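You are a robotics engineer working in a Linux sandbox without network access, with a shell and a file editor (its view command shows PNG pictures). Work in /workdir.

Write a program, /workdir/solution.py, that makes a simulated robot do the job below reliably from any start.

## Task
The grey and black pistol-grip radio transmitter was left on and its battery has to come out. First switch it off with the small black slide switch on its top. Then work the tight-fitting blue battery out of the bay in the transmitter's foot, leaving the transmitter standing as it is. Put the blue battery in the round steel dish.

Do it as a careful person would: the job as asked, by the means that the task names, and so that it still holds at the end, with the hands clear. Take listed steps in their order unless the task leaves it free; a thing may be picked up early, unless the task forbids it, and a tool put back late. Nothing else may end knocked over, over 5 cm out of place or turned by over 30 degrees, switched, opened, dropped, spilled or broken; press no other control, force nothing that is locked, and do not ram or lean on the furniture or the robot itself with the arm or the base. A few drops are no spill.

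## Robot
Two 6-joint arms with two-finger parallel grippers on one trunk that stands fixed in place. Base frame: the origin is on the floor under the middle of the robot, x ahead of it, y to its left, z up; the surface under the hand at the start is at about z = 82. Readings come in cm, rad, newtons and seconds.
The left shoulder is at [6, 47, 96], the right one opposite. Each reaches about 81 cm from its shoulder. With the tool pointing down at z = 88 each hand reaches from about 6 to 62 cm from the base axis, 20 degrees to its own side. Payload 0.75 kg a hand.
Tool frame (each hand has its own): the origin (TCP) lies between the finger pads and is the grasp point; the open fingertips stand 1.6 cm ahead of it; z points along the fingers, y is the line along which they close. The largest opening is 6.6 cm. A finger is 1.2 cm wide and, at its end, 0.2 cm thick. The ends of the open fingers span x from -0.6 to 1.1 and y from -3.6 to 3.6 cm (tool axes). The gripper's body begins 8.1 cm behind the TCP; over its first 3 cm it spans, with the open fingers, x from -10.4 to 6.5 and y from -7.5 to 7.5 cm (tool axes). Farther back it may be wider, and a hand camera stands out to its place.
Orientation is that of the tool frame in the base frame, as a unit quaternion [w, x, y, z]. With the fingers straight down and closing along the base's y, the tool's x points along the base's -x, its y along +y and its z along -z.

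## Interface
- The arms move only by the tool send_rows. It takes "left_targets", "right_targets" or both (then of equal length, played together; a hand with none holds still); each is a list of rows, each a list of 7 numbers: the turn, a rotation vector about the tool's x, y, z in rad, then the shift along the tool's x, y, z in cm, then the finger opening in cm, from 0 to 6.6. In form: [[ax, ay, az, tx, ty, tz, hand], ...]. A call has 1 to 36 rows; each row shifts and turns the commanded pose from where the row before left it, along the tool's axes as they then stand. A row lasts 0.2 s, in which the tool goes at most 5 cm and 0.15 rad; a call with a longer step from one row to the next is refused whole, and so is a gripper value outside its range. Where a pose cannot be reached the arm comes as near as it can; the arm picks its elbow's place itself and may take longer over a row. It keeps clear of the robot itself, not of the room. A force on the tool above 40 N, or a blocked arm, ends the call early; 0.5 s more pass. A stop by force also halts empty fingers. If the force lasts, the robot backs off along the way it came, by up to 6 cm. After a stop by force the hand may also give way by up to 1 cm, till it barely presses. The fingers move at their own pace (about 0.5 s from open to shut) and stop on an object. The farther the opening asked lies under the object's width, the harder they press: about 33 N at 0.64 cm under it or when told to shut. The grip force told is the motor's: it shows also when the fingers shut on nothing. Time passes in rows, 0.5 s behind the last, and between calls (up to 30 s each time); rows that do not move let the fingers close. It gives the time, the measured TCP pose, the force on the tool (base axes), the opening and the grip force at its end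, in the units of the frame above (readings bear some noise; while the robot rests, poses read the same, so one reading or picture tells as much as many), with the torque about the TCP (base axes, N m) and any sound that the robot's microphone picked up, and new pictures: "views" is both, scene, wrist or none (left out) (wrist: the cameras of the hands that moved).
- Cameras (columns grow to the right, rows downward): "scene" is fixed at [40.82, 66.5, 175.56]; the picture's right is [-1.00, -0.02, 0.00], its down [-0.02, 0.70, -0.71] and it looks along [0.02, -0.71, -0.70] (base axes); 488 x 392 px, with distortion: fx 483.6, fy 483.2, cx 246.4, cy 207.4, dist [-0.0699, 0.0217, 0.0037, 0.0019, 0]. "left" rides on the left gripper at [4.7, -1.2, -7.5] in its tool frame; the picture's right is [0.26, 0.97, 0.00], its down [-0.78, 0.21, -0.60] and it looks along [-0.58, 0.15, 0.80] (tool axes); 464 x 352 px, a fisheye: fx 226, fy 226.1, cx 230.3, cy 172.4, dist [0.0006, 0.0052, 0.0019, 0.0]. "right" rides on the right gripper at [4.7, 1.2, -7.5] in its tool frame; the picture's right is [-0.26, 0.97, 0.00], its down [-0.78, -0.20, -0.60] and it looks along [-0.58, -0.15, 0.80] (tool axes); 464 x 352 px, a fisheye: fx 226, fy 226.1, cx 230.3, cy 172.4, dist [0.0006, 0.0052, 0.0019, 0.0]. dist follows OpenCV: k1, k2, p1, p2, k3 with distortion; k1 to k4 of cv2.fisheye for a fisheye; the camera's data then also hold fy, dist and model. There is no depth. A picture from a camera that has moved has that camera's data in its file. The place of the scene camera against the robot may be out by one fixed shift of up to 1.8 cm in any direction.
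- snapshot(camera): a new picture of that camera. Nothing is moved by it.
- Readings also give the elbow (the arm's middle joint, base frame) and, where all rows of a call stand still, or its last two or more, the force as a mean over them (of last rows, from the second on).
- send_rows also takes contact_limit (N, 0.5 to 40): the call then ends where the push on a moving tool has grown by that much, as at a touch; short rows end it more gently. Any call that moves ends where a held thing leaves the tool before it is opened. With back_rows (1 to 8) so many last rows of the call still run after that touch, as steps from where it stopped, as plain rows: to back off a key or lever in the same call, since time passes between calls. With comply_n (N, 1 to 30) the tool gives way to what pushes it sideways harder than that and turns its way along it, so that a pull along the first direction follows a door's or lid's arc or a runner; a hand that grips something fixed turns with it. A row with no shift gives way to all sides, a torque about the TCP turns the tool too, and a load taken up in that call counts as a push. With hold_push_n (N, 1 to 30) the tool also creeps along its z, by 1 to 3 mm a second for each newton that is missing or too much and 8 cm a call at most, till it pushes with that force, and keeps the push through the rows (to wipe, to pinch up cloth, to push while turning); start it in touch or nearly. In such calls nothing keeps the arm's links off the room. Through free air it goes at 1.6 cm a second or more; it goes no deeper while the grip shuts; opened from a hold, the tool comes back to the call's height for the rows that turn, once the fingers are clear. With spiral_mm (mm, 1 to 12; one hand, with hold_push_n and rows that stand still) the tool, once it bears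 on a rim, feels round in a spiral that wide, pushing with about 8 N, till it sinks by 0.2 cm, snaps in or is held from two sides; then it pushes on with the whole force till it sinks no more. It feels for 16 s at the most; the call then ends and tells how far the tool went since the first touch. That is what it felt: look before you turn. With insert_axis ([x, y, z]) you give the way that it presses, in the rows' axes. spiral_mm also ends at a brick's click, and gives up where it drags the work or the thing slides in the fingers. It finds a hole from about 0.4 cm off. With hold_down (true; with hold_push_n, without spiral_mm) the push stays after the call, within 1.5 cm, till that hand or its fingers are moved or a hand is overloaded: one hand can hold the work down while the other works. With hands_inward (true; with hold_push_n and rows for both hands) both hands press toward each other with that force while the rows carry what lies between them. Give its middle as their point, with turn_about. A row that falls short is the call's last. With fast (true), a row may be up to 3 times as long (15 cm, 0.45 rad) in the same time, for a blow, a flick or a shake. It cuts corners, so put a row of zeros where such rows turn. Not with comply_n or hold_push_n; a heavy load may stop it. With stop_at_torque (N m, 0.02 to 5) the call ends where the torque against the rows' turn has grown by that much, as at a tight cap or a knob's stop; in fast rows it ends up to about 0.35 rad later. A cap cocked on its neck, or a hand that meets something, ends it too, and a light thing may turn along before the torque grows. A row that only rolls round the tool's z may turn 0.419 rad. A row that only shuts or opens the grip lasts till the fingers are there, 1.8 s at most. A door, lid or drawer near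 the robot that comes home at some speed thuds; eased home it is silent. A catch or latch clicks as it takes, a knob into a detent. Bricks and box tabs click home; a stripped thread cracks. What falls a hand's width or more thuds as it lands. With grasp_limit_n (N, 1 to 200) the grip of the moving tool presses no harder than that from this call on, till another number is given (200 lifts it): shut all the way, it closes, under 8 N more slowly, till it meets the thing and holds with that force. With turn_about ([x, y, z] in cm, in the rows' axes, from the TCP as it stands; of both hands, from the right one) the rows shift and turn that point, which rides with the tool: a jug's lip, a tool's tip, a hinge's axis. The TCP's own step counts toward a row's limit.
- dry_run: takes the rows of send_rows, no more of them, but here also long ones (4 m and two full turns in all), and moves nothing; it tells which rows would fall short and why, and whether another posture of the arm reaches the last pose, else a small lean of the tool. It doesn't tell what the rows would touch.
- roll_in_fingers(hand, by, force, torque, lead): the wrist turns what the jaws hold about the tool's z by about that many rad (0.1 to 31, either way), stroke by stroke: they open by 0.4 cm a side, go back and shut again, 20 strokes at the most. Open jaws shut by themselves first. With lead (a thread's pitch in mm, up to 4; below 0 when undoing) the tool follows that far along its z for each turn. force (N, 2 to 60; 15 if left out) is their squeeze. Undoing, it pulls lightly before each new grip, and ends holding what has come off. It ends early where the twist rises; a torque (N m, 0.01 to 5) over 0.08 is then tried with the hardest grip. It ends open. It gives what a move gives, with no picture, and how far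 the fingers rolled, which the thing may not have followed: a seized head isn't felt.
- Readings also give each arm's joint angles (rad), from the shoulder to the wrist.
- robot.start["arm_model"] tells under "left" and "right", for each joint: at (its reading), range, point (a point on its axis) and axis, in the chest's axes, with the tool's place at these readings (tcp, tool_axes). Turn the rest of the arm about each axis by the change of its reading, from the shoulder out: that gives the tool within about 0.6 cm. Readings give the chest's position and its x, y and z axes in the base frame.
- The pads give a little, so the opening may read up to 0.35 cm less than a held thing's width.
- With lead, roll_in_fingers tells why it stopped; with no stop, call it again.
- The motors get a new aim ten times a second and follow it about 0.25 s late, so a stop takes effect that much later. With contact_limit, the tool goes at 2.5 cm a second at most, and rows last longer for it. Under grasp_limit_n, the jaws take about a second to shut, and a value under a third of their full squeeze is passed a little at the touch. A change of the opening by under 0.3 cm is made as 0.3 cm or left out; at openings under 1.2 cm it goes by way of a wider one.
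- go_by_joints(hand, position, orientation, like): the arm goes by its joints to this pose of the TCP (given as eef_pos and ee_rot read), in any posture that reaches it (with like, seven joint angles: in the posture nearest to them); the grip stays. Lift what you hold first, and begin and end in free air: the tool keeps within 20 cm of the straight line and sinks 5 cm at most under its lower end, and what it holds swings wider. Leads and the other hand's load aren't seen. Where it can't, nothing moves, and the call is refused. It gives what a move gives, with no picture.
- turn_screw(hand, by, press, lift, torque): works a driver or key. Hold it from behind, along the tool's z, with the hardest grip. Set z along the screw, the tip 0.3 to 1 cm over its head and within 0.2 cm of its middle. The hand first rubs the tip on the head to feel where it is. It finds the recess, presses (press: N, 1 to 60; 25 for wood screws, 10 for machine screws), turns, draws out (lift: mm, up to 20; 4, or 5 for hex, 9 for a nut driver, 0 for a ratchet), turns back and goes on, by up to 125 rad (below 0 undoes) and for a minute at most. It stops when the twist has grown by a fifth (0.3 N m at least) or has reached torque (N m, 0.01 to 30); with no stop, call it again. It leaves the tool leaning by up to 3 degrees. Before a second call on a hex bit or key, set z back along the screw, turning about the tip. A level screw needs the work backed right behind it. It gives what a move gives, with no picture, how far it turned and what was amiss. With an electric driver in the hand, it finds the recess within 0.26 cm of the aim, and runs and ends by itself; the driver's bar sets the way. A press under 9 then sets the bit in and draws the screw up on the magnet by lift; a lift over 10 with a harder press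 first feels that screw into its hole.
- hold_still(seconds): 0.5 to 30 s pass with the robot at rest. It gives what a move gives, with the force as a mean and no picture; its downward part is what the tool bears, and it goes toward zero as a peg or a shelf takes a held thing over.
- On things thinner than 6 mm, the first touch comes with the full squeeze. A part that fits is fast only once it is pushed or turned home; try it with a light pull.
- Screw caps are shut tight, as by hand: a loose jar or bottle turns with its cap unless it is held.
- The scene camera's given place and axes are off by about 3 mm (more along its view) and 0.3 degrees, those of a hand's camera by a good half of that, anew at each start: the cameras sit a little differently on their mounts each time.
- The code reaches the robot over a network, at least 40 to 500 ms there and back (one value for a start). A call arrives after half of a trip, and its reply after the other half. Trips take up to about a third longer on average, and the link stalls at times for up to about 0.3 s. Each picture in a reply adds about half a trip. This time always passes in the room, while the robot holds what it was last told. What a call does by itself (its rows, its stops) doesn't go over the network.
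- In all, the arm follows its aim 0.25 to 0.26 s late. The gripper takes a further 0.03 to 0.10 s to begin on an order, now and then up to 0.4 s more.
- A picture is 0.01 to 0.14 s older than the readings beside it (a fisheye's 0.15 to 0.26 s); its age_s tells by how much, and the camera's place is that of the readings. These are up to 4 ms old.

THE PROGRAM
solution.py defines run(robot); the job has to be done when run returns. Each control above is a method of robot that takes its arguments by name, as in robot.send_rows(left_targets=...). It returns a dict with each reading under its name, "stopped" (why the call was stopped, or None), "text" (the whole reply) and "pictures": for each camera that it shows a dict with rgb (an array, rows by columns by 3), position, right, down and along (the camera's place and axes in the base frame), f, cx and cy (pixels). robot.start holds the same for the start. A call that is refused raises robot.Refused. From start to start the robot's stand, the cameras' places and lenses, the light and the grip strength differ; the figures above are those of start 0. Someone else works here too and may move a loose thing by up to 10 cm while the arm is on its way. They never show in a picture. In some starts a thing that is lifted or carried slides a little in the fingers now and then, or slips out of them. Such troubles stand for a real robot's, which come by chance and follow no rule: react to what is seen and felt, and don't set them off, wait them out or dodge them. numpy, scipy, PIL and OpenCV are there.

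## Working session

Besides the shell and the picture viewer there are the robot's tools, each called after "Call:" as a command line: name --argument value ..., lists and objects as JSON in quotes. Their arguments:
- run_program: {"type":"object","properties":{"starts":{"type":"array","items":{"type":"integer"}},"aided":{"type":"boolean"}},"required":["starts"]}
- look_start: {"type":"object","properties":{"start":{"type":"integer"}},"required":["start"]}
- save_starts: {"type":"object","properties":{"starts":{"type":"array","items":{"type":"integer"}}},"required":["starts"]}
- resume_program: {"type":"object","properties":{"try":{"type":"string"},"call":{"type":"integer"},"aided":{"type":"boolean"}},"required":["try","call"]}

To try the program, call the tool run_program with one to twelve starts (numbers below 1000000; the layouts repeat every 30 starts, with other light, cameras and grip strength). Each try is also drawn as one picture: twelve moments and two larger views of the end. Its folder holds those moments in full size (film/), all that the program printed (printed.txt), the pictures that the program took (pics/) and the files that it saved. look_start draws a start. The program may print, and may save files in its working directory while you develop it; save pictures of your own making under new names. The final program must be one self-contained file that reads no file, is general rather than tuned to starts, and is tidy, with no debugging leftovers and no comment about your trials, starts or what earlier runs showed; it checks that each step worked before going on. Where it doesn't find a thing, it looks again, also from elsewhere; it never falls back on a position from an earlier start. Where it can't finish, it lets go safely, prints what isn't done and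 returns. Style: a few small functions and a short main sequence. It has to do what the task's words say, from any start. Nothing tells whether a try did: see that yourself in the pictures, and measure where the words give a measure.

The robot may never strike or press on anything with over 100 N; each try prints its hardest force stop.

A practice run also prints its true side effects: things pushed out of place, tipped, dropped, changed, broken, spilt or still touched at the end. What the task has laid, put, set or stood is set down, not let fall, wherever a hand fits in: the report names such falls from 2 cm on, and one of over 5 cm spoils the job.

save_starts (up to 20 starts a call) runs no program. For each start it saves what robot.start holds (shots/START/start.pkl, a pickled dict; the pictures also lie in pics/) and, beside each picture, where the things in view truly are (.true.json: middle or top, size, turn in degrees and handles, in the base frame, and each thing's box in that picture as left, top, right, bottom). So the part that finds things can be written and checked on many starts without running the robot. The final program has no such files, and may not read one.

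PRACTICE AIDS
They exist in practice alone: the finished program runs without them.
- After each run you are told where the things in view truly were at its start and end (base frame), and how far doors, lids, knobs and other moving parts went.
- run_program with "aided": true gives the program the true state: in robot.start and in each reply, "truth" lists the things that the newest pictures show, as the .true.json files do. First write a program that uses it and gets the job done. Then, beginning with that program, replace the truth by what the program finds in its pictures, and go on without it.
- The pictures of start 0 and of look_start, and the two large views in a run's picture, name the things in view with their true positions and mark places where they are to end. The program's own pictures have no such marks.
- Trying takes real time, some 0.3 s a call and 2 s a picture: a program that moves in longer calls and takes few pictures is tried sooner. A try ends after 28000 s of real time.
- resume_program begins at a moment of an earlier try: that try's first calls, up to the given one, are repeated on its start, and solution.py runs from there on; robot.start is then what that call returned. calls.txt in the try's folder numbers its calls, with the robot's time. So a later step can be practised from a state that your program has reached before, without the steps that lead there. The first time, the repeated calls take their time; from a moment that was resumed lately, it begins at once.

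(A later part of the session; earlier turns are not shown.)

```bash
cd /workdir && ls dev && wc -l dev/p_*.py && cat dev/p_geo.py dev/p_arm.py
```

```text
base.py
c.png
calls.py
coll.py
crop.py
debug.py
drops.py
e1.py
e2.py
e3.py
e4.py
e5.py
harness.py
hook.py
lst.py
m0.png
m1.png
m2.png
m3.png
mk.sh
mont.py
ortho.py
p_arm.py
p_find.py
p_geo.py
p_steps.py
pick.py
poses.pkl
shape.pkl
t1.py
t10.py
t11.py
t12.py
t13.py
t14.py
t15.py
t16.py
t17.py
t18.py
t19.py
t2.py
t20.py
t21.py
t22.py
t23.py
t24.py
t25.py
t26.py
t3.py
t4.py
t5.py
t6.py
t7.py
t8.py
t9.py
tour2.py
vis.py
  131 dev/p_arm.py
   93 dev/p_find.py
  254 dev/p_geo.py
  307 dev/p_steps.py
  785 total
"""Switch the radio transmitter off, take its battery out and lay it in the steel dish.

Lengths are in cm and poses are 4 x 4 matrices. Things are found by fitting the outline
of a simple model to the edges in a picture. Each hand is steered by its own camera,
because the arms' readings are centimetres and degrees off.
"""
import itertools

import cv2
import numpy as np
from numpy.linalg import inv, norm
from scipy.spatial import ConvexHull
from scipy.spatial.transform import Rotation

TABLE_Z = 82.0


class Failed(Exception):
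    """A step could not be done."""


# ---------------------------------------------------------------- geometry

def unit(v):
    return v / norm(v, axis=-1, keepdims=True)


def frame(position=(0, 0, 0), turn=(0, 0, 0)):
    """The pose with this position and rotation vector."""
    pose = np.eye(4)
    pose[:3, :3], pose[:3, 3] = Rotation.from_rotvec(turn).as_matrix(), position
    return pose


def turn_of(pose):
    return Rotation.from_matrix(pose[:3, :3]).as_rotvec()


def apply(pose, points):
    return np.asarray(points) @ pose[:3, :3].T + pose[:3, 3]


def tool(position, heading, dip, roll=0):
    """A tool pose from degrees: compass heading, dip below level, roll (0: camera underneath)."""
    return frame(position, Rotation.from_euler("ZYZ", [heading, 90 + dip, roll], degrees=True).as_rotvec())


def project(picture, points):
    """Pixels of points that are given in the camera's own axes."""
    x, y, z = np.moveaxis(points, -1, 0)
    k = picture["dist"]
    if picture["model"] == "fisheye":
        side = np.hypot(x, y) + 1e-9
        angle = np.arctan2(side, z)
        scale = angle * np.polyval([*k[::-1], 1], angle ** 2) / side
        u, v = x * scale, y * scale
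    else:
        x, y = x / z, y / z
        r2 = x * x + y * y
        scale = np.polyval([k[4], k[1], k[0], 1], r2)
        u = x * scale + 2 * k[2] * x * y + k[3] * (r2 + 2 * x * x)
        v = y * scale + 2 * k[3] * x * y + k[2] * (r2 + 2 * y * y)
    return np.stack([picture["f"] * u + picture["cx"], picture["fy"] * v + picture["cy"]], -1)


def sight(picture, pixel):
    """The direction, in the base frame, in which a pixel looks."""
    direction = np.array([0.0, 0.0, 1.0])
    for _ in range(30):
        miss = (pixel - project(picture, direction)) / picture["f"]
        direction = unit(direction + 0.7 * np.append(miss, 0))
    return picture["pose"][:3, :3] @ direction


def camera_pose(picture):
    pose = frame(picture["position"])
    axes = np.c_[picture["right"], picture["down"], picture["along"]]
    pose[:3, :3] = Rotation.from_matrix(axes).as_matrix()
    return pose


# ---------------------------------------------------------------- models, as convex parts

def slab(x0, x1, y, z, corner=0.01):
    """A level rectangle with round corners, symmetric in y."""
    arc = np.linspace(0, np.pi / 2, 4 if corner < 3 else 10)
    return [(x + sx * corner * (np.cos(a) - 1), sy * (y + corner * (np.sin(a) - 1)), z)
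            for x, sx in ((x0, -1), (x1, 1)) for sy in (-1, 1) for a in arc]


def prism(profile, y0, y1):
    return [(x, y, z) for x, z in profile for y in (y0, y1)]


def circle(a, b, radius, count=20):
    return [(a + radius * np.cos(t), b + radius * np.sin(t)) for t in np.arange(count) * 2 * np.pi / count]


def fingers(gap, sections):
    """The two fingers from cross-sections (x, thickness, z) in the tool frame."""
    return {f"finger{side}": [(x, side * (gap / 2 + y), z) for x, thick, z in sections for y in (0, thick)]
            for side in (1, -1)}


FINGER_ENDS = [(-.07, .11, 1.6), (.91, .11, 1.6), (-.75, 2.0, -2), (1.7, 1.43, -2)]
FINGER_BULK = [(-.3, .4, 1.8), (1.1, .4, 1.8), (-1.2, 3.2, -3), (2.1, 3.2, -3), (-1.8, 4.2, -6.5), (2.8, 4.2, -6.5)]
HAND_BULK = [(x, y, z) for x in (-10.4, -8, -5, -2, .5, 3, 6.5) for y in (-7.5, -5, -2.5, 0, 2.5, 5, 7.5)
             for z in (-9.6 if x < -6 else -8.1, -12, -15) if abs(y) < 3 or -3 < x < 4]

WORKPLACE = frame((45, 0, TABLE_Z))

# The transmitter's frame: on the table under the battery's middle, x toward the grip, z up.
BODY = {
    "foot": slab(-3.22, 9.09, 4.18, 0, 1) + slab(-2.92, 8.79, 3.88, 2.15, 1) + slab(-2.59, 8.46, 3.55, 2.6, .67),
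    "bay": slab(-3, 3, 1.45, 2.6) + slab(-3, 3, 1.45, 2.9),
    "grip": [(x, side * y, z) for x0, x1, z in ((3.09, 7.26, 2.6), (1.95, 5.86, 12.68)) for side in (1, -1)
             for x, y in ((x0, 1.07), (x0 + .74, 1.59), (x1 - .74, 1.59), (x1, 1.07))],
    "head": prism([(-3.53, 13.57), (-2.15, 12.68), (7.83, 12.68), (9.3, 14.02), (8.95, 18.88), (8.65, 19.18),
                   (-2.55, 19.18), (-2.85, 18.88)], -2.17, 2.17)
    + prism([(-3.26, 13.68), (-2.04, 12.95), (7.72, 12.95), (9.03, 14.13), (8.68, 18.91), (-2.58, 18.91)], -2.44, 2.44),
    "wheel": prism(circle(5.88, 16.02, 2.45), -5.15, -3.45),
    "aerial": [(x, y, z) for z, r in ((19.18, .43), (26.2, .31)) for x, y in circle(7.33, .81, r, 10)],
    "plate": slab(-1.46, 1.51, .77, 19.18) + slab(-1.46, 1.51, .77, 19.24),
    "display": prism([(x, z) for x in (-2.48, 2.23) for z in (15.67, 18.04)], -2.49, -2.44),
    "trigger": prism([(-.82, 12.68), (-.26, 12.68), (-.82, 10.69), (-.26, 10.69)], -.64, .64),
    "trigger end": prism([(-1.3, 9.08), (-.74, 9.08), (-.82, 10.69), (-.26, 10.69)], -.64, .64),
}
BATTERY = {"battery": slab(-2.6, 2.6, 1.05, 2.9, .37) + slab(-2.6, 2.6, 1.05, 3.63, .37)
           + slab(-2.49, 2.49, .94, 3.89, .26) + slab(-2.23, 2.23, .68, 4.0)}
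LOOSE_BATTERIES = [{"battery": [point for inset, z in ((0, .37), (.11, .11), (.37, 0)) for level in (z, height - z)
                                for point in slab(inset - 2.6, 2.6 - inset, width / 2 - inset, level, .38 - inset)]}
                   for width, height in ((2.1, 1.4), (1.4, 2.1))]
BAY_HEIGHT = 3.4
DISH = {name: [(x, y, z + dz) for dz in (0, -.05) for x, y in circle(0, 0, radius, 40)]
        for name, radius, z in (("opening", 5.78, 2.5), ("floor", 4.4, .45))}


# ---------------------------------------------------------------- fitting a model to a picture

def is_hidden(solid, points):
    """Which points a convex solid hides from a camera at the origin."""
    faces = ConvexHull(solid).equations
    closing = points @ faces[:, :3].T
    with np.errstate(all="ignore"):
        cut = -faces[:, 3] / closing
    enter, leave = np.where(closing < 0, cut, 0).max(1), np.where(closing > 0, cut, 9).min(1)
    return (enter < leave) & (enter < 1 - 0.15 / norm(points, axis=1))


def in_view(picture, points):
    """Which points (camera axes) lie within the picture and not behind the robot's own fingers."""
    pixels = project(picture, points)
    seen = ((pixels > 4) & (pixels < np.array(picture["rgb"].shape[1::-1]) - 5)).all(1) & (points[:, 2] > 0)
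    if picture["model"] == "fisheye":
        seen &= norm(pixels - [picture["cx"], picture["cy"]], axis=1) < 235
    for solid in picture["covers"]:
        seen &= ~is_hidden(solid, points)
    return seen


def outline(picture, model, pose):
    """Visible points of the parts' outlines, 3 pixels apart, with outward normals and part names (camera axes).

    Parts hide each other; but where a model has an opening, its other parts are seen only through that.
    """
    solids = {name: apply(inv(picture["pose"]) @ pose, part) for name, part in model.items()}
    points, normals, names = [], [], []
    for name, solid in solids.items():
        ahead = unit(solid.mean(0))
        across = unit(np.cross(ahead, [.8, .5, .1]))
        flat = solid @ np.c_[across, np.cross(ahead, across)] / np.maximum(solid @ ahead, .01)[:, None]
        first = solid[ConvexHull(flat).vertices]
        second = np.roll(first, -1, 0)
        lengths = norm(unit(second) - unit(first), axis=1) * picture["f"]
        at = np.interp(np.arange(1.5, lengths.sum(), 3), np.r_[0, lengths.cumsum()], np.arange(len(first) + 1))
        edge, share = at.astype(int), (at % 1)[:, None]
        points += list(first[edge] * (1 - share) + second[edge] * share)
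        normals += list(unit(np.cross(second[edge], first[edge])))
        names += [name] * len(at)
    points, normals, names = np.reshape(points, (-1, 3)), np.reshape(normals, (-1, 3)), np.array(names)
    seen = in_view(picture, points)
    for name, solid in solids.items():
        seen &= (names == name) | (is_hidden(solid, points) == (name == "opening"))
    return points[seen], normals[seen], names[seen]


def edges(picture, model, pose, pivot, reach):
    """Edge strength across the outline, in half-pixel steps, and how a small move shifts the outline."""
    points, normals, names = outline(picture, model, pose)
    if len(points) < 10:
        return np.zeros((2, 4 * reach + 1)), np.zeros((2, 6)), np.array(["", ""])
    pixels = project(picture, points)
    along = unit(project(picture, points + .01 * np.cross(normals, unit(points))) - pixels)
    across = along[:, ::-1] * [1, -1]
    gain = ((project(picture, points + .01 * normals) - pixels) * across).sum(1, keepdims=True) / .01
    line = pixels[:, None] + np.arange(-reach - 1, reach + 1.1, .5)[:, None] * across[:, None]
    image = cv2.GaussianBlur(picture["rgb"].astype(np.float32), (0, 0), .6)
    colour = sum(cv2.remap(image, (line + step * along[:, None]).astype(np.float32), None, cv2.INTER_LINEAR,
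                           borderMode=cv2.BORDER_REPLICATE) for step in (-2, 0, 2))
    level = cv2.GaussianBlur(colour, (0, 1), 10, borderType=cv2.BORDER_REPLICATE)[:, 2:-2].mean(2, keepdims=True)
    change = (colour[:, 4:] - colour[:, :-4]) / (level + 60)
    blue_ends = .7 * np.maximum((change[..., 0] - change[..., 2]) * np.sign(gain), 0)
    strength = np.where((names == "battery")[:, None], blue_ends, norm(change, axis=2)) ** 2
    points, normals = apply(picture["pose"], points), normals @ picture["pose"][:3, :3].T
    return strength / (strength + .15 ** 2), np.c_[np.cross(points - pivot, normals), normals] * gain, names


def nearest_edges(strength, width):
    """For each outline point, the offset (pixels) and the weight of the best edge near it."""
    offsets = (np.arange(strength.shape[1]) - strength.shape[1] // 2)[1:-1] / 2
    before, here, after = strength[:, :-2], strength[:, 1:-1], strength[:, 2:]
    weight = ((here >= before) & (here > after)) * here * np.exp(-.5 * (offsets / width) ** 2)
    exact = offsets + np.clip(.25 * (before - after) / np.minimum(before - 2 * here + after, -1e-6), -.5, .5)
    best = np.arange(len(weight)), weight.argmax(1)
    return exact[best], weight[best]


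def part_matches(picture, model, pose):
    """For each part, how well (0 to 1) each point of its outline lies on an edge."""
    strength, _, names = edges(picture, model, pose, pose[:3, 3], 3)
    weight = nearest_edges(strength, 1.1)[1]
    return {name: weight[names == name] for name in model}


def fit(picture, model, guess, spread, pivot=None):
    """Move a model from its guessed pose on to the picture's edges; gives the match (0 to 1) and the pose.

    spread is how far off the guess may be: three turns about the pivot and three shifts.
    """
    pivot = guess[:3, 3] if pivot is None else pivot
    spread, change, random = np.array(spread), np.zeros(6), np.random.default_rng(0)

    def pose():
        return frame(pivot + change[3:], change[:3]) @ frame(-pivot) @ guess

    for reach, share, blurs in ((40, 1, (5, 4, 3, 2.5, 2, 1.5, 1)), (20, .2, (3, 2, 1.5, 1))):
        strength, slope, names = edges(picture, model, pose(), pivot + change[3:], reach)
        weight = np.where(names == "battery", 3, 1)
        mean, scatter = np.zeros(6), np.diag(spread ** 2) * share
        for blur in blurs:
            soft = cv2.GaussianBlur(cv2.dilate(strength, np.ones((1, int(4 * blur) - 1))), (0, 1), blur)
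            soft[:, [0, -1]] = soft.mean(1, keepdims=True)
            tries = random.multivariate_normal(mean, scatter, 2000)
            column = np.clip((tries @ slope.T + reach) * 2 + .5, 0, 4 * reach).astype(int)
            score = soft[np.arange(len(soft)), column] @ weight / weight.sum()
            best = tries[np.argsort(.002 * (((tries + change) / spread) ** 2).sum(1) - score)[:60]]
            mean, scatter = best.mean(0), np.cov(best.T) * 1.5
        change += mean
    for width in (3, 2, 1.5, 1.2, 1.2):
        strength, slope, _ = edges(picture, model, pose(), pivot + change[3:], 6)
        offset, weight = nearest_edges(strength, width)
        pull = slope.T * weight / 4
        change += np.linalg.solve(pull @ slope + np.diag(spread ** -2), pull @ offset - change / spread ** 2)
    return weight.mean(), pose()


# ---------------------------------------------------------------- an arm with its camera

class Arm:
    """One arm. It is steered in joint space, so that the joints' dry friction can be allowed for."""

    JOINTS = [0, 1, 3, 4, 5, 6]
    DEAD_BAND = np.radians([.2, 1.8, .5, .55, .35, .4])
    WRIST = np.array([1, 0, 0, 1, 1, 1])

    def __init__(self, robot, hand):
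        self.robot, self.hand, self.opening = robot, hand, 6.6
        start, model = robot.start, robot.start["arm_model"][hand]
        self.zero, self.limits, points, axes = (np.array(model[key])[self.JOINTS]
                                                for key in ("at", "range", "point", "axis"))
        self.points, self.axes = points + start["chest position"], unit(axes)
        self.tool = frame(np.add(model["tcp"], start["chest position"]),
                          Rotation.from_matrix(np.transpose(model["tool_axes"])).as_rotvec())
        self.note(start)
        self.aim, self.side, self.home = self.joints, np.zeros(6), self.pose
        self.mount = self.measure_mount(start)

    def measure_mount(self, start):
        """The camera's pose on the tool, corrected by where it sees the fingertips."""
        picture = start["pictures"][self.hand]
        turn = Rotation.from_quat(np.roll(start[self.hand + "_ee_rot"], -1)).as_rotvec()
        mount = inv(frame(start[self.hand + "_eef_pos"], turn)) @ camera_pose(picture)
        stumps = fingers(6.2, [(x, 4, z) for x in (-1.5, 2.5) for z in (-1.7, -2.5)])
        picture = dict(picture, pose=mount, covers=[apply(inv(mount), part) for part in stumps.values()])
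        match, found = fit(picture, fingers(6.6, FINGER_ENDS), frame(), [1e-4] * 3 + [.25] * 3)
        return inv(found) @ mount if match > .45 else mount

    def note(self, reply):
        self.joints = np.array(reply[self.hand + "_joint angles"])[self.JOINTS]
        self.pose, self.gap = self.forward(self.joints)[0], reply[self.hand + "_finger_gap"]
        self.stopped = reply.get("stopped")

    def forward(self, joints):
        """The tool's pose at these joint angles, and how it shifts and turns with each of them."""
        links = [np.eye(4)]
        for point, axis, angle in zip(self.points, self.axes, joints - self.zero):
            links.append(links[-1] @ frame(point, axis * angle) @ frame(-point))
        pose = links[-1] @ self.tool
        axes = np.array([link[:3, :3] @ axis for link, axis in zip(links, self.axes)])
        points = np.array([apply(link, point) for link, point in zip(links, self.points)])
        return pose, np.c_[np.cross(axes, pose[:3, 3] - points), axes].T

    def solve(self, goal, joints, free=1, turn_weight=20):
        """The joint angles for a pose, sought from the given ones, and by how much they miss it."""
        weight = np.repeat([1, turn_weight], 3)
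        low, high = np.minimum(self.limits[:, 0], joints), np.maximum(self.limits[:, 1], joints)
        for _ in range(60):
            pose, slope = self.forward(joints)
            miss = np.r_[goal[:3, 3] - pose[:3, 3], turn_of(goal @ inv(pose))] * weight
            slope = slope * weight[:, None] * free
            step = np.linalg.solve(slope.T @ slope + .4 * np.eye(6), slope.T @ miss)
            if abs(step).max() < 1e-5:
                break
            joints = np.clip(joints + step * min(1, .3 / abs(step).max()), low, high)
        return joints, norm(miss)

    def posture(self, goal):
        """Like solve, but from anywhere: the nearest posture that has the wrist bent forward."""
        seeds = [np.r_[self.zero[:3], forearm, 1, roll] for forearm in (0, 1.5, -1.5) for roll in (0, 2, -2)]
        found = [self.solve(goal, seed) for seed in [self.joints] + seeds]
        return min(found, key=lambda f: 10 * f[1] + 10 * (f[0][4] < 0) + abs(f[0] - self.joints).sum())

    def command(self, control, aim, **arguments):
        """Give the robot an order that ends at the joint angles aim; a stop that was not asked for is a failure."""
        try:
            self.note(control(**arguments))
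        except self.robot.Refused as refusal:
            raise Failed(f"a move was refused ({refusal})")
        self.aim = self.joints if self.stopped else aim
        if self.stopped and "contact_limit" not in arguments:
            raise Failed(f"a move was stopped ({self.stopped})")

    def travel(self, goal):
        """A long move through free air."""
        joints = self.posture(goal)[0]
        pose = self.forward(joints)[0]
        turn = np.roll(Rotation.from_matrix(pose[:3, :3]).as_quat(), 1)
        self.side = np.where(abs(joints - self.aim) > self.DEAD_BAND, np.sign(joints - self.aim), self.side)
        self.command(self.robot.go_by_joints, joints, hand=self.hand, position=pose[:3, 3].tolist(),
                     orientation=turn.tolist(), like=np.insert(joints, 2, 0).tolist())

    def send(self, aims, **options):
        poses = [self.forward(aim)[0] for aim in [self.aim, *aims]]
        steps = [inv(before) @ after for before, after in zip(poses, poses[1:])]
        rows = [np.r_[turn_of(step), step[:3, 3], self.opening].tolist() for step in steps]
        self.command(self.robot.send_rows, aims[-1], **{self.hand + "_targets": rows}, **options)

    def move(self, goal, pace=1.0, free=1, turn_weight=20, **options):
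        """A straight move, pace cm a row. A joint that turns back is first taken across its dead band."""
        way = inv(self.pose) @ goal
        count = min(int(max(norm(way[:3, 3]) / pace, norm(turn_of(way)) / .06)) + 1, 36)
        joints, aims = self.joints, [self.aim]
        for share in np.arange(1, count + 1) / count:
            after = self.solve(self.pose @ frame(way[:3, 3] * share, turn_of(way) * share), joints, free, turn_weight)[0]
            side = np.where(abs(after - joints) > .002 / count, np.sign(after - joints), self.side)
            aims.append(aims[-1] + after - joints + self.DEAD_BAND * (side - self.side) / 2)
            joints, self.side = after, side
        self.send(aims[1:], **options)

    def reach(self, goal, within=.15, **options):
        """Move, then trim what is left with the joints that stick least."""
        self.move(goal, **options)
        for _ in range(5):
            miss = norm(goal[:3, 3] - self.pose[:3, 3])
            if miss < within:
                break
            self.move(goal) if miss > .7 else self.move(goal, free=self.WRIST, turn_weight=4)

    def grip(self, opening, force=200):
        self.opening = opening
        self.send([self.aim] * 3, grasp_limit_n=force)
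        return self.gap

    def is_holding(self):
        """Whether the fingers are shut on something of the battery's height, width or length."""
        return self.opening == 0 and any(-.45 < self.gap - size < .3 for size in (1.4, 2.1, 5.2))

    def look(self):
        """A picture by the hand's camera, with the camera's pose and the fingers that cover part of it."""
        self.note(self.robot.hold_still(seconds=.5))
        picture = self.robot.snapshot(camera=self.hand)["pictures"][self.hand]
        covers = list(fingers(self.gap - .2, FINGER_BULK).values())
        if self.is_holding():
            covers.append(slab(-.5, 3, self.gap / 2 + .1, -2) + slab(-.5, 3, self.gap / 2 + .1, 3.5))
        return dict(picture, pose=self.pose @ self.mount, covers=[apply(inv(self.mount), part) for part in covers])
```

```bash
cd /workdir && cat dev/p_find.py
```

```text
# ---------------------------------------------------------------- finding things

def scene_picture(robot):
    picture = robot.snapshot(camera="scene")["pictures"]["scene"]
    return dict(picture, pose=camera_pose(picture), covers=[])


def blue_spots(picture):
    """Direction and solid angle of each patch with the battery's colour."""
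    colour = cv2.GaussianBlur(picture["rgb"].astype(np.float32), (0, 0), .8) + 8
    tint = np.median(np.log(colour / colour[..., 1:2]).reshape(-1, 3), axis=0)
    red, green, blue = np.moveaxis(np.log(colour) - tint, 2, 0)
    mask = (blue - red > .35) & (blue - green > .17) & (colour[..., 2] > 45)
    mask = cv2.morphologyEx(mask.astype(np.uint8), cv2.MORPH_CLOSE, np.ones((3, 3)))
    _, _, stats, middles = cv2.connectedComponentsWithStats(mask)
    return [(sight(picture, middle), area / picture["f"] ** 2)
            for middle, area in zip(middles[1:], stats[1:, cv2.CC_STAT_AREA]) if area >= 6]


def battery_places(picture, surface, height, radius):
    """Where blue patches of the battery's size lie at this height over a pose, within radius of it."""
    eye, middle, up, places = picture["pose"][:3, 3], apply(surface, (0, 0, height)), surface[:3, 2], []
    for direction, angle in blue_spots(picture):
        distance = (middle - eye) @ up / min(direction @ up, -1e-3)
        if .5 < angle * distance ** 2 < 22 and norm(eye + distance * direction - middle) < radius:
            places.append(eye + distance * direction - height * up)
    return places


def search_transmitter(picture):
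    """The best match and pose among all places and headings that the blue patches allow."""
    found = [(0, None)]
    for place in battery_places(picture, WORKPLACE, BAY_HEIGHT, 40):
        for heading in (-.6, -.3, 0, .3, .6):
            found.append(fit(picture, BODY | BATTERY, frame(place, (0, 0, heading)), [.01, .01, .12, .6, .6, .3]))
    return max(found, key=lambda item: item[0])


def search_battery(picture, near):
    """The best match, pose and model of the battery lying on the table, flat or on edge, near a pose."""
    found = [(0, None, None)]
    for place in battery_places(picture, near, 1, 20):
        for model in LOOSE_BATTERIES:
            for heading in np.arange(6) * np.pi / 6:
                found.append((*fit(picture, model, frame(place, (0, 0, heading)), [.02, .02, .3, .6, .6, .6]), model))
    return max(found, key=lambda item: item[0])


def knob_position(picture, seen):
    """Where along its slot the switch's dark knob stands: 0.6 is on and -0.6 off."""
    slot = np.linspace(-1.2, 1.2, 25)
    faces = [[(x + dx, .69, z) for dx in (-.4, -.2, 0, .2, .4) for z in (19.5, 19.7, 19.9)] for x in slot]
    pixels = project(picture, apply(inv(picture["pose"]) @ seen, faces)).astype(np.float32)
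    return slot[cv2.remap(picture["rgb"], pixels, None, cv2.INTER_LINEAR).mean((1, 2)).argmin()]


def dish_contrast(picture, table, middles):
    """How much brighter than its surroundings the inside of a dish is, for each middle in the table frame."""
    grey = np.log(cv2.GaussianBlur(picture["rgb"].min(2).astype(np.float32), (0, 0), 1) + 20)
    spots = [(x, y, 2.5) for x, y in circle(0, 0, 2, 8) + circle(0, 0, 4, 12) + circle(0, 0, 7.2, 20)]
    points = apply(inv(picture["pose"]) @ table, middles[:, None] + spots)
    values = cv2.remap(grey, project(picture, points).astype(np.float32), None, cv2.INTER_LINEAR)
    seen = in_view(picture, points.reshape(-1, 3)).reshape(values.shape)
    enough = (seen[:, :20].sum(1) >= 5) & (seen[:, 20:].sum(1) >= 7)
    values = np.where(enough[:, None], np.where(seen, values, np.nan), 0)
    return np.nanmedian(values[:, :20], axis=1) - np.nanpercentile(values[:, 20:], 70, axis=1)


def dish_match(picture, pose):
    """How well (0 to 1) a dish at this pose explains the picture; most of it has to show, and not edge-on."""
    relative = inv(picture["pose"]) @ pose
    if in_view(picture, apply(relative, DISH["opening"])).mean() < .6 or inv(relative)[2, 3] < 4.5:
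        return 0
    outline_match = max(points.sum() / max(len(points), 25) for points in part_matches(picture, DISH, pose).values())
    contrast = dish_contrast(picture, pose, np.zeros((1, 3)))[0]
    return outline_match * np.clip(contrast / (.25 if picture["covers"] else .4), 0, 1)


def search_dish(picture, expected=WORKPLACE @ frame((0, 15, 0)), extent=30):
    """The best match and pose of the dish, a bright disc with a rim, within extent of an expected pose."""
    steps, guesses = np.arange(-extent, extent + .1), [expected]
    tilt, heights = (.03, (0, -1.2, 1.2)) if picture["covers"] else (.003, (0,))
    for height in heights:
        middles = np.array([(x, y, height) for x in steps for y in steps])
        contrast = dish_contrast(picture, expected, middles) * (norm(middles, axis=1) < extent)
        highest = cv2.dilate(contrast.reshape(len(steps), -1), np.ones((3, 3))).ravel()
        peaks = np.flatnonzero((contrast == highest) & (contrast > .1))
        guesses += [expected @ frame(middles[peak]) for peak in peaks[np.argsort(-contrast[peaks])[:5]]]
    poses = [fit(picture, DISH, guess, [tilt] * 3 + [.9, .9, .5], picture["pose"][:3, 3])[1] for guess in guesses]
    found = [(dish_match(picture, pose), pose) for pose in poses]
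    return max(found, key=lambda item: item[0])
```

```bash
cd /workdir && cat dev/p_steps.py; cat dev/mk.sh dev/debug.py dev/hook.py dev/drops.py
```

```text
def on_table(pose):
    """The pose stood upright on the table."""
    return frame((*pose[:2, 3], TABLE_Z), (0, 0, np.arctan2(pose[1, 0], pose[0, 0])))


def views(arm):
    """Pictures of the table: the scene camera's, then also the hand's from one lookout after another."""
    side = 1 if arm.hand == "left" else -1
    yield scene_picture(arm.robot)
    for x, y, z, heading in ((28, 25, 116, -25), (28, 8, 116, 0), (32, 35, 114, -35)):
        arm.travel(tool((x, side * y, z), side * heading, 68))
        yield scene_picture(arm.robot)
        yield arm.look()


def find(arm, search, name):
    for picture in views(arm):
        match, pose = search(picture)
        note("find " + name, picture, None, pose, match)
        if match > .58:
            return on_table(pose)
    raise Failed(f"the {name} is not to be seen")


def locate(arm, model, guess, rough=False):
    """Where the hand's camera sees a model that is expected near guess."""
    picture = arm.look()
    spread = [.07] * 3 + [1.2] * 3 if rough else [.025] * 3 + [.4] * 3
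    found = [fit(picture, model, guess, spread, arm.pose[:3, 3])]
    if "battery" in model and (rough or found[0][0] < .5):
        eye, middle = picture["pose"][:3, 3], np.mean(model["battery"], 0)
        expected = unit(apply(guess, middle) - eye)
        for direction in [direction for direction, _ in blue_spots(picture) if direction @ expected > .95][:4]:
            for roll in (0, -.1, .1):
                aimed = frame(eye, np.cross(expected, direction) + roll * direction) @ frame(-eye) @ guess
                found.append(fit(picture, model, aimed, [.06] * 3 + [.8] * 3, apply(aimed, middle)))
    match, pose = max(found, key=lambda item: item[0])
    note("rough" if rough else "fine", picture, model, pose, match, arm, guess)
    if match < (.3 if len(model) == 1 else .55 if rough else .45):
        raise Failed("the hand's camera does not see it where it should be")
    return pose, picture


# ---------------------------------------------------------------- moves

def close_in(arm, model, seen, goal, offsets):
    """Bring the tool to a goal in the model's frame by way of the offsets, looking after every move."""
    for offset in offsets:
        target, allowed = frame(offset) @ goal, max(.35, .2 * norm(offset))
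        for _ in range(4):
            arm.reach(seen @ target, within=allowed / 2.5)
            seen, _ = locate(arm, model, seen)
            miss = norm(((inv(seen) @ arm.pose)[:3, 3] - target[:3, 3]) * [1, 1, 2])
            if miss < allowed:
                break
        say("  at", rel(arm, seen, target))
        if miss > 2.5 * allowed:
            raise Failed("the hand does not get there")
    return seen


def let_go(arm):
    """Set down what the fingers carry, open them and draw the hand back."""
    if arm.is_holding():
        arm.move(frame((0, 0, -.5)) @ arm.pose)
        arm.move(frame((0, 0, -14)) @ arm.pose, pace=.4, contact_limit=12)
    arm.grip(np.clip(arm.gap + 2.4, 4.4, 6.6))
    arm.move(arm.pose @ frame((0, 0, -9)), pace=1.5)
    arm.grip(6.6)


def go_home(arm):
    if arm.opening == 0:
        let_go(arm)
    if arm.pose[2, 3] < TABLE_Z + 20:
        arm.move(frame((0, 0, 10)) @ arm.pose @ frame((0, 0, -5)), pace=2)
    arm.travel(arm.home)


def retry(step, arm, *arguments):
    """Do a step; if it goes wrong, draw the hand back and begin it anew."""
    for _ in range(5):
        try:
            return step(arm, *arguments)
        except Failed as trouble:
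            print(f"{step.__name__}: {trouble}")
            truth(arm.robot, "trouble")
            let_go(arm)
    raise Failed(f"{step.__name__} failed again and again")


# ---------------------------------------------------------------- the steps

# Tool poses in the transmitter's frame.
HOLD = tool((4.45, -.7, 8.5), 90, 13, -7)
PINCH = tool((-1.05, 1.19, 19.66), -90, 25, 202)
FRONT_CLEAR = tool((-16, 14, 22), 0, 30)
CARRY_HEIGHT = 6.6


def hold_transmitter(arm):
    """Take the transmitter by its grip, below the trigger and the wheel; gives its pose."""
    place = find(arm, search_transmitter, "transmitter")
    arm.travel(place @ tool((-4, -24, 20), 75, 25))
    match, newer = search_transmitter(scene_picture(arm.robot))
    place = on_table(newer) if match > .65 else place
    arm.travel(place @ tool((3, -13, 13), 90, 20))
    seen, _ = locate(arm, BODY | BATTERY, place, rough=True)
    close_in(arm, BODY | BATTERY, seen, HOLD, [(0, -7, 2), (0, -4, .5), (0, 0, 0)])
    if not 3.4 < arm.grip(0, force=25) < 4.7:
        raise Failed("the grip is not between the fingers")
    return place


def switch_off(arm, place):
    """Pinch the knob toward the head's front face, which puts no net force on the transmitter."""
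    arm.travel(place @ tool((-6, 22, 24), -65, 25))
    arm.travel(place @ tool((-2, 12, 26), -85, 25, 195))
    seen, _ = locate(arm, BODY | BATTERY, place, rough=True)
    seen = close_in(arm, BODY | BATTERY, seen, PINCH, [(0, 5, 4), (0, 1, 2.2), (0, 0, .8), (0, 0, 0)])
    arm.grip(0, force=12)
    say("  pinch gap", arm.gap, "click" in _CALLS[-1][2]["text"])
    arm.grip(6.6)
    arm.reach(seen @ frame((0, 1, 2.5)) @ PINCH, within=.5)
    seen, picture = locate(arm, BODY | BATTERY, seen)
    say("  knob", round(knob_position(picture, seen), 1))
    if knob_position(picture, seen) > -.35:
        raise Failed("the switch is not off")
    arm.move(seen @ frame((0, 8, 6)) @ PINCH, pace=2)
    arm.travel(place @ tool((-6, 16, 26), -70, 25, 180))


def bay_grasp(arm, seen):
    """The grasp above the bay's walls, turned just so far that the shoulder keeps off its limit."""
    for skew in range(0, -11, -2):
        grasp = tool((-.7, 0, 4.65), skew, 25)
        if arm.solve(seen @ grasp, arm.joints)[0][1] < arm.limits[1, 1] - .1:
            break
    say("  skew", skew)
    return grasp


def pull_battery(arm, seen):
    """Grip the battery, ease it up out of the bay and draw it out under the trigger; gives the transmitter's pose."""
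    grasp = bay_grasp(arm, seen)
    arm.grip(4.4)
    seen = close_in(arm, BODY | BATTERY, seen, grasp, [(-7, 0, 3), (-3, 0, 1.5), (0, 0, .6), (0, 0, 0)])
    arm.grip(0)
    say("  take gap", arm.gap)
    for _ in range(8):
        if not arm.is_holding():
            raise Failed("the battery is not between the fingers")
        arm.move(frame(seen[:3, 2] * .6) @ arm.pose, pace=.3)
        seen, _ = locate(arm, BODY, seen)
        say("  lift", rel(arm, seen, grasp), arm.gap)
        if (inv(seen) @ arm.pose)[2, 3] > grasp[2, 3] + .9:
            hook(arm, seen, 0)
            for goal in (frame((-3.5, 0, 1.6)) @ grasp, tool((-8, 0, CARRY_HEIGHT), 0, 30)):
                arm.reach(seen @ goal, within=.5)
                seen, _ = locate(arm, BODY, seen)
            hook(arm, seen, 1)
            arm.reach(seen @ tool((-8, 7, CARRY_HEIGHT), 0, 30), within=.6)
            hook(arm, seen, 2)
            return seen
    raise Failed("the battery does not come out")


def find_fallen(arm, place):
    """The poses of the dish and of a battery that has slipped, and its model; no battery if that is in the dish."""
    for picture in views(arm):
        match, dish = search_dish(picture)
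        note("find dish", picture, DISH, dish, match)
        if match > .58 and battery_places(picture, dish, 1.2, 4.3):
            return dish, None, None
        if match > .58:
            match, battery, model = search_battery(picture, place @ frame((-4, 8, 0)))
            note("battery", picture, model, battery, match)
            if match > .35:
                return on_table(dish), on_table(battery), model
    raise Failed("the battery is not to be seen")


def clearance(pose, opening, obstacles):
    """About how far the hand at this pose keeps from convex obstacles."""
    sections = [*np.linspace(FINGER_ENDS[:2], FINGER_ENDS[2:], 5).reshape(-1, 3), *FINGER_BULK[2:]]
    points = apply(pose, np.vstack([*fingers(opening, sections).values(), HAND_BULK]))
    hulls = [ConvexHull(solid).equations for solid in obstacles]
    return min((points @ faces[:, :3].T + faces[:, 3]).max(1).min() for faces in hulls)


def loose_grasp(arm, battery, obstacles):
    """The grasp and opening for a loose battery that the arm reaches well and that keep clear of the obstacles."""
    options = []
    for skew, opening, cost in ((0, 4.4, 0), (-25, 6.2, .4), (25, 6.2, .4), (90, 6.6, 1)):
        for heading, dip in itertools.product((skew, skew + 180), (39, 50, 65, 80)):
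            grasp = tool((0, 0, 2.05), heading, dip)
            room = clearance(battery @ grasp, opening, obstacles)
            if room > -.3:
                options.append((cost + abs(dip - 46) / 100 - min(room, 2), grasp, opening))
    for _, grasp, opening in sorted(options, key=lambda option: option[0]):
        joints, miss = arm.posture(battery @ grasp)
        if miss < .1 and joints[4] > .35 and abs(joints[:, None] - arm.limits).min() > .07:
            say("  grasp", np.degrees(Rotation.from_matrix((battery @ grasp)[:3, :3]).as_euler("ZYZ")).round(), opening, round(clearance(battery @ grasp, opening, obstacles), 1), np.degrees(joints).round())
            return grasp, opening
    raise Failed("the battery is out of reach")


def pick_up(arm, place, dish, battery, model):
    """Take the battery from the table and bring it before the dish."""
    drum = [(x, y, z) for x, y, _ in DISH["opening"] for z in (0, 2.5)]
    grasp, opening = loose_grasp(arm, battery, [apply(dish, drum)] + [apply(place, part) for part in BODY.values()])
    back, up = -grasp[:3, 2], np.array([0, 0, 1])
    arm.travel(battery @ frame(12 * back + 12 * up) @ grasp)
    arm.travel(battery @ frame(9 * back + 3 * up) @ grasp)
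    seen, _ = locate(arm, model, battery, rough=True)
    arm.grip(opening)
    close_in(arm, model, seen, grasp, [5 * back + 2 * up, 2 * back + up, .7 * up, 0 * up])
    truth(arm.robot, "pick")
    arm.grip(0)
    say("  pick gap", arm.gap)
    if not arm.is_holding():
        raise Failed("the battery is not between the fingers")
    arm.move(frame(3 * up) @ arm.pose)
    arm.move(frame(4 * up) @ arm.pose @ frame((0, 0, -2)))
    arm.travel(over_dish(arm, dish, 8, 10, 30))


def over_dish(arm, dish, back, height, dip):
    """A tool pose short of the dish's middle, headed so that the wrist stays bent."""
    x, y, _ = dish[:3, 3] - arm.points[0]
    heading = np.arctan2(y, x) + np.radians(33) - np.arctan2(dish[1, 0], dish[0, 0])
    return dish @ frame(turn=(0, 0, heading)) @ tool((-back, 0, height), 0, dip)


def see_dish(arm, dish):
    """Where the dish is now, and the picture; the hand rises and draws back if it does not show."""
    for _ in range(3):
        picture = arm.look()
        match, pose = search_dish(picture, dish, 13)
        note("dish", picture, DISH, pose, match, arm, dish)
        if match > .5:
            return pose, picture
        arm.move(frame((0, 0, 2.5)) @ arm.pose @ frame((0, 0, -2)))
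    raise Failed("the dish is not to be seen")


def put_in_dish(arm, dish):
    """Carry the battery low over the table, looking at the dish on the way, and set it down in it."""
    dish, _ = see_dish(arm, dish)
    for back, dip in ((4.5, 30), (1.5, 39)):
        for _ in range(8):
            if not arm.is_holding():
                raise Failed("the battery has slipped out")
            goal = over_dish(arm, dish, back, CARRY_HEIGHT, dip)
            way = (goal - arm.pose)[:3, 3]
            arm.reach(frame(-way * max(0, 1 - 6 / norm(way))) @ goal, within=.4)
            dish, _ = see_dish(arm, dish)
            if norm((over_dish(arm, dish, back, CARRY_HEIGHT, dip) - arm.pose)[:3, 3]) < 1:
                break
        else:
            raise Failed("the hand does not get to the dish")
    arm.reach(over_dish(arm, dish, .6, 4.6, 39), within=.3)
    arm.move(over_dish(arm, dish, .6, 2.7, 39), pace=.4)
    truth(arm.robot, "down")
    say("  gap", arm.gap)
    arm.grip(min(arm.gap + 1.8, 6.6))
    arm.move(over_dish(arm, dish, 2, 7, 39))
    arm.move(over_dish(arm, dish, 5, 10, 39))
    arm.grip(6.6)
    dish, picture = see_dish(arm, dish)
    if not battery_places(picture, dish, 1.2, 4.3):
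        raise Failed("the battery does not lie in the dish")


def move_battery(arm, place):
    """Take the battery from its bay, or from where it has fallen, and lay it in the dish."""
    arm.travel(place @ FRONT_CLEAR)
    dish = find(arm, search_dish, "dish")
    arm.travel(place @ tool((-12, 0, 11), 0, 28))
    seen, picture = locate(arm, BODY | BATTERY, place, rough=True)
    if battery_places(picture, seen, BAY_HEIGHT, 3.5):
        put_in_dish(arm, pull_battery(arm, seen) @ inv(place) @ dish)
        return
    arm.travel(place @ FRONT_CLEAR)
    dish, battery, model = find_fallen(arm, place)
    if battery is not None:
        pick_up(arm, place, dish, battery, model)
        put_in_dish(arm, dish)


def run(robot):
    left, right = Arm(robot, "left"), Arm(robot, "right")
    undone = "the transmitter is not switched off and the battery is still in it"
    try:
        place = retry(hold_transmitter, right)
        retry(switch_off, left, place)
        undone = "the battery is not in the dish"
        retry(move_battery, left, place)
    except Failed as trouble:
        print(f"Not done: {undone} ({trouble}).")
    for arm in (left, right):
        try:
            go_home(arm)
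        except Failed as trouble:
            print(f"The {arm.hand} hand is not back in its place: {trouble}.")
cd /workdir; cat dev/p_geo.py dev/p_arm.py dev/p_find.py dev/p_steps.py dev/debug.py dev/hook.py $1 > solution.py; python3 -c "exec(open('solution.py').read())"


# ================= debugging layer (development only)
import pickle as _pk, os as _os
np.set_printoptions(precision=2, suppress=True, linewidth=200)
_LOG, _IMS, _CALLS = [], [], []
def _draw(picture, model, pose, text):
    im = (255 * (picture["rgb"][:352, :464, ::-1] / 255.) ** .75).astype(np.uint8).copy()
    if model is not None:
        try:
            for u in project(picture, outline(picture, model, pose)[0]).round().astype(int):
                if u[1] < 352 and u[0] < 464: im[u[1], u[0]] = (0, 255, 255)
        except Failed: pass
    cv2.putText(im, text, (2, 346), 0, .45, (0, 0, 255), 1)
    return im
def show(tag, picture, model=None, pose=None, match=0):
    _LOG.append((tag, picture, model, pose, match))
    _IMS.append(_draw(picture, model, pose, "%d %s %.2f" % (len(_IMS), tag, match)))
def rel(arm, seen, goal):
    e = inv(seen) @ arm.pose
    return "%s %s" % (e[:3, 3] - goal[:3, 3], np.degrees(turn_of(inv(goal) @ e)).round(0))
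def truth(robot, tag):
    r = robot.snapshot(camera="scene"); c = r["pictures"]["scene"]
    show(tag, dict(c, pose=camera_pose(c), covers=[]))
    T = {t["name"]: t for t in r.get("truth", [])}
    out = ""
    for k, keys in (("transmitter switch", ("now",)), ("radio transmitter", ("centre", "yaw", "tilt")), ("transmitter battery", ("centre", "yaw", "tilt"))):
        if k in T: out += " " + k[-6:] + str([T[k].get(x) for x in keys])
    say("  T", tag, out)
class _Spy:
    def __init__(s, robot): s.r = robot; s.start = robot.start; s.Refused = robot.Refused
    def __getattr__(s, name):
        def call(**kw):
            r = getattr(s.r, name)(**kw)
            _CALLS.append((name, kw, {k: v for k, v in r.items() if k != "pictures"}, len(_IMS)))
            if r.get("stopped"): print("  STOP", len(_CALLS), name, r["stopped"])
            return r
        return call
_run = run
def run(robot):
    try: _run(_Spy(robot))
    finally:
        say(); open("detail.txt", "w").write("\n".join(_TXT) + "\n")
        _pk.dump((_LOG, _CALLS), open("log.pkl", "wb"))
        print("calls", len(_CALLS), "time", [c[2]["time_s"] for c in _CALLS if "time_s" in c[2]][-1:])
        for k in range(0, len(_IMS), 12):
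            ims = _IMS[k:k + 12]; ims += [ims[0] * 0] * (-len(ims) % 4)
            cv2.imwrite("m%d.png" % (k // 12), np.vstack([np.hstack(ims[i:i + 4]) for i in range(0, len(ims), 4)]))
_LINE = []
_TXT = []
def say(*a):
    _TXT.append(" ".join(map(str, (*_LINE, *a)))); _LINE.clear()
def note(tag, picture, model, pose, match, arm=None, guess=None):
    show(tag, picture, model if pose is not None else None, pose, match)
    j = "" if guess is None or pose is None else "/%.1f" % norm((inv(pose) @ arm.pose)[:3, 3] - (inv(guess) @ arm.pose)[:3, 3])
    _LINE.append("%d:%s%.2f%s" % (len(_IMS) - 1, tag[0], match, j))
_STARTS = {(40.8, 66.5, 175.6): 0, (67.5, 65.5, 168.1): 1, (74.3, 102.7, 176.4): 2, (58.5, 106.4, 179.6): 3, (-39.4, 66.8, 183.9): 4, (60.3, 64.0, 173.0): 5, (41.5, 107.0, 180.9): 6, (81.4, 102.0, 171.9): 7, (37.6, 77.2, 159.7): 8, (-19.5, 78.5, 188.3): 9, (49.3, 108.2, 176.1): 10, (92.2, 79.1, 194.6): 11, (85.0, 83.6, 198.4): 12, (84.7, 59.1, 163.9): 13, (40.7, -92.0, 198.2): 14, (60.6, 74.6, 163.0): 15, (44.6, 72.3, 166.6): 16, (40.6, 105.0, 181.0): 17, (98.7, 95.8, 175.3): 18, (69.4, 107.1, 170.7): 19, (55.0, 77.3, 157.0): 20, (0.9, -63.7, 164.8): 21, (42.7, 70.0, 169.7): 22, (-9.4, 58.1, 162.0): 23, (14.4, -48.8, 184.1): 24, (38.2, 78.3, 158.1): 25, (-7.2, 59.4, 162.8): 26, (60.1, 76.9, 156.2): 27, (23.4, 64.8, 173.5): 28, (55.4, 75.9, 158.8): 29, (45.7, 69.8, 172.0): 30, (67.0, 104.0, 177.1): 31, (7.2, 61.2, 171.3): 32, (33.8, 92.1, 198.4): 33, (44.5, 79.5, 155.6): 34, (-28.7, 71.5, 190.3): 35, (16.0, -55.9, 179.4): 36, (-37.2, 65.3, 187.2): 37, (-8.6, 56.0, 165.0): 38, (32.7, 64.8, 175.6): 39}

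_DROPS = {}
def hook(arm, seen, stage):
    s = _STARTS.get(tuple(round(float(v), 1) for v in arm.robot.start["pictures"]["scene"]["position"]))
    if s in _DROPS and _DROPS[s][0] == stage:
        _, *goals = _DROPS.pop(s)
        for g in goals: arm.reach(seen @ tool(g[:3], *g[3:]), within=.4)
        arm.grip(5)
        raise Failed("test drop")
_DROPS = {
 20: (1, (-9, 2, 7, -10, 55), (-8, 2, 7, -75, 55)),
 21: (2, (-4, 10, 6.6, 0, 30), (-1.5, 11.3, 6.6, 0, 30)),
 22: (0,),
 23: (0, (-4.3, 0, 6.2, 0, 25)),
 24: (2, (-8, 7, 7, 0, 30, -80)),
 25: (2, (-4, 12, 6.6, 0, 30), (-2, 17, 6.6, 0, 30)),
}
```

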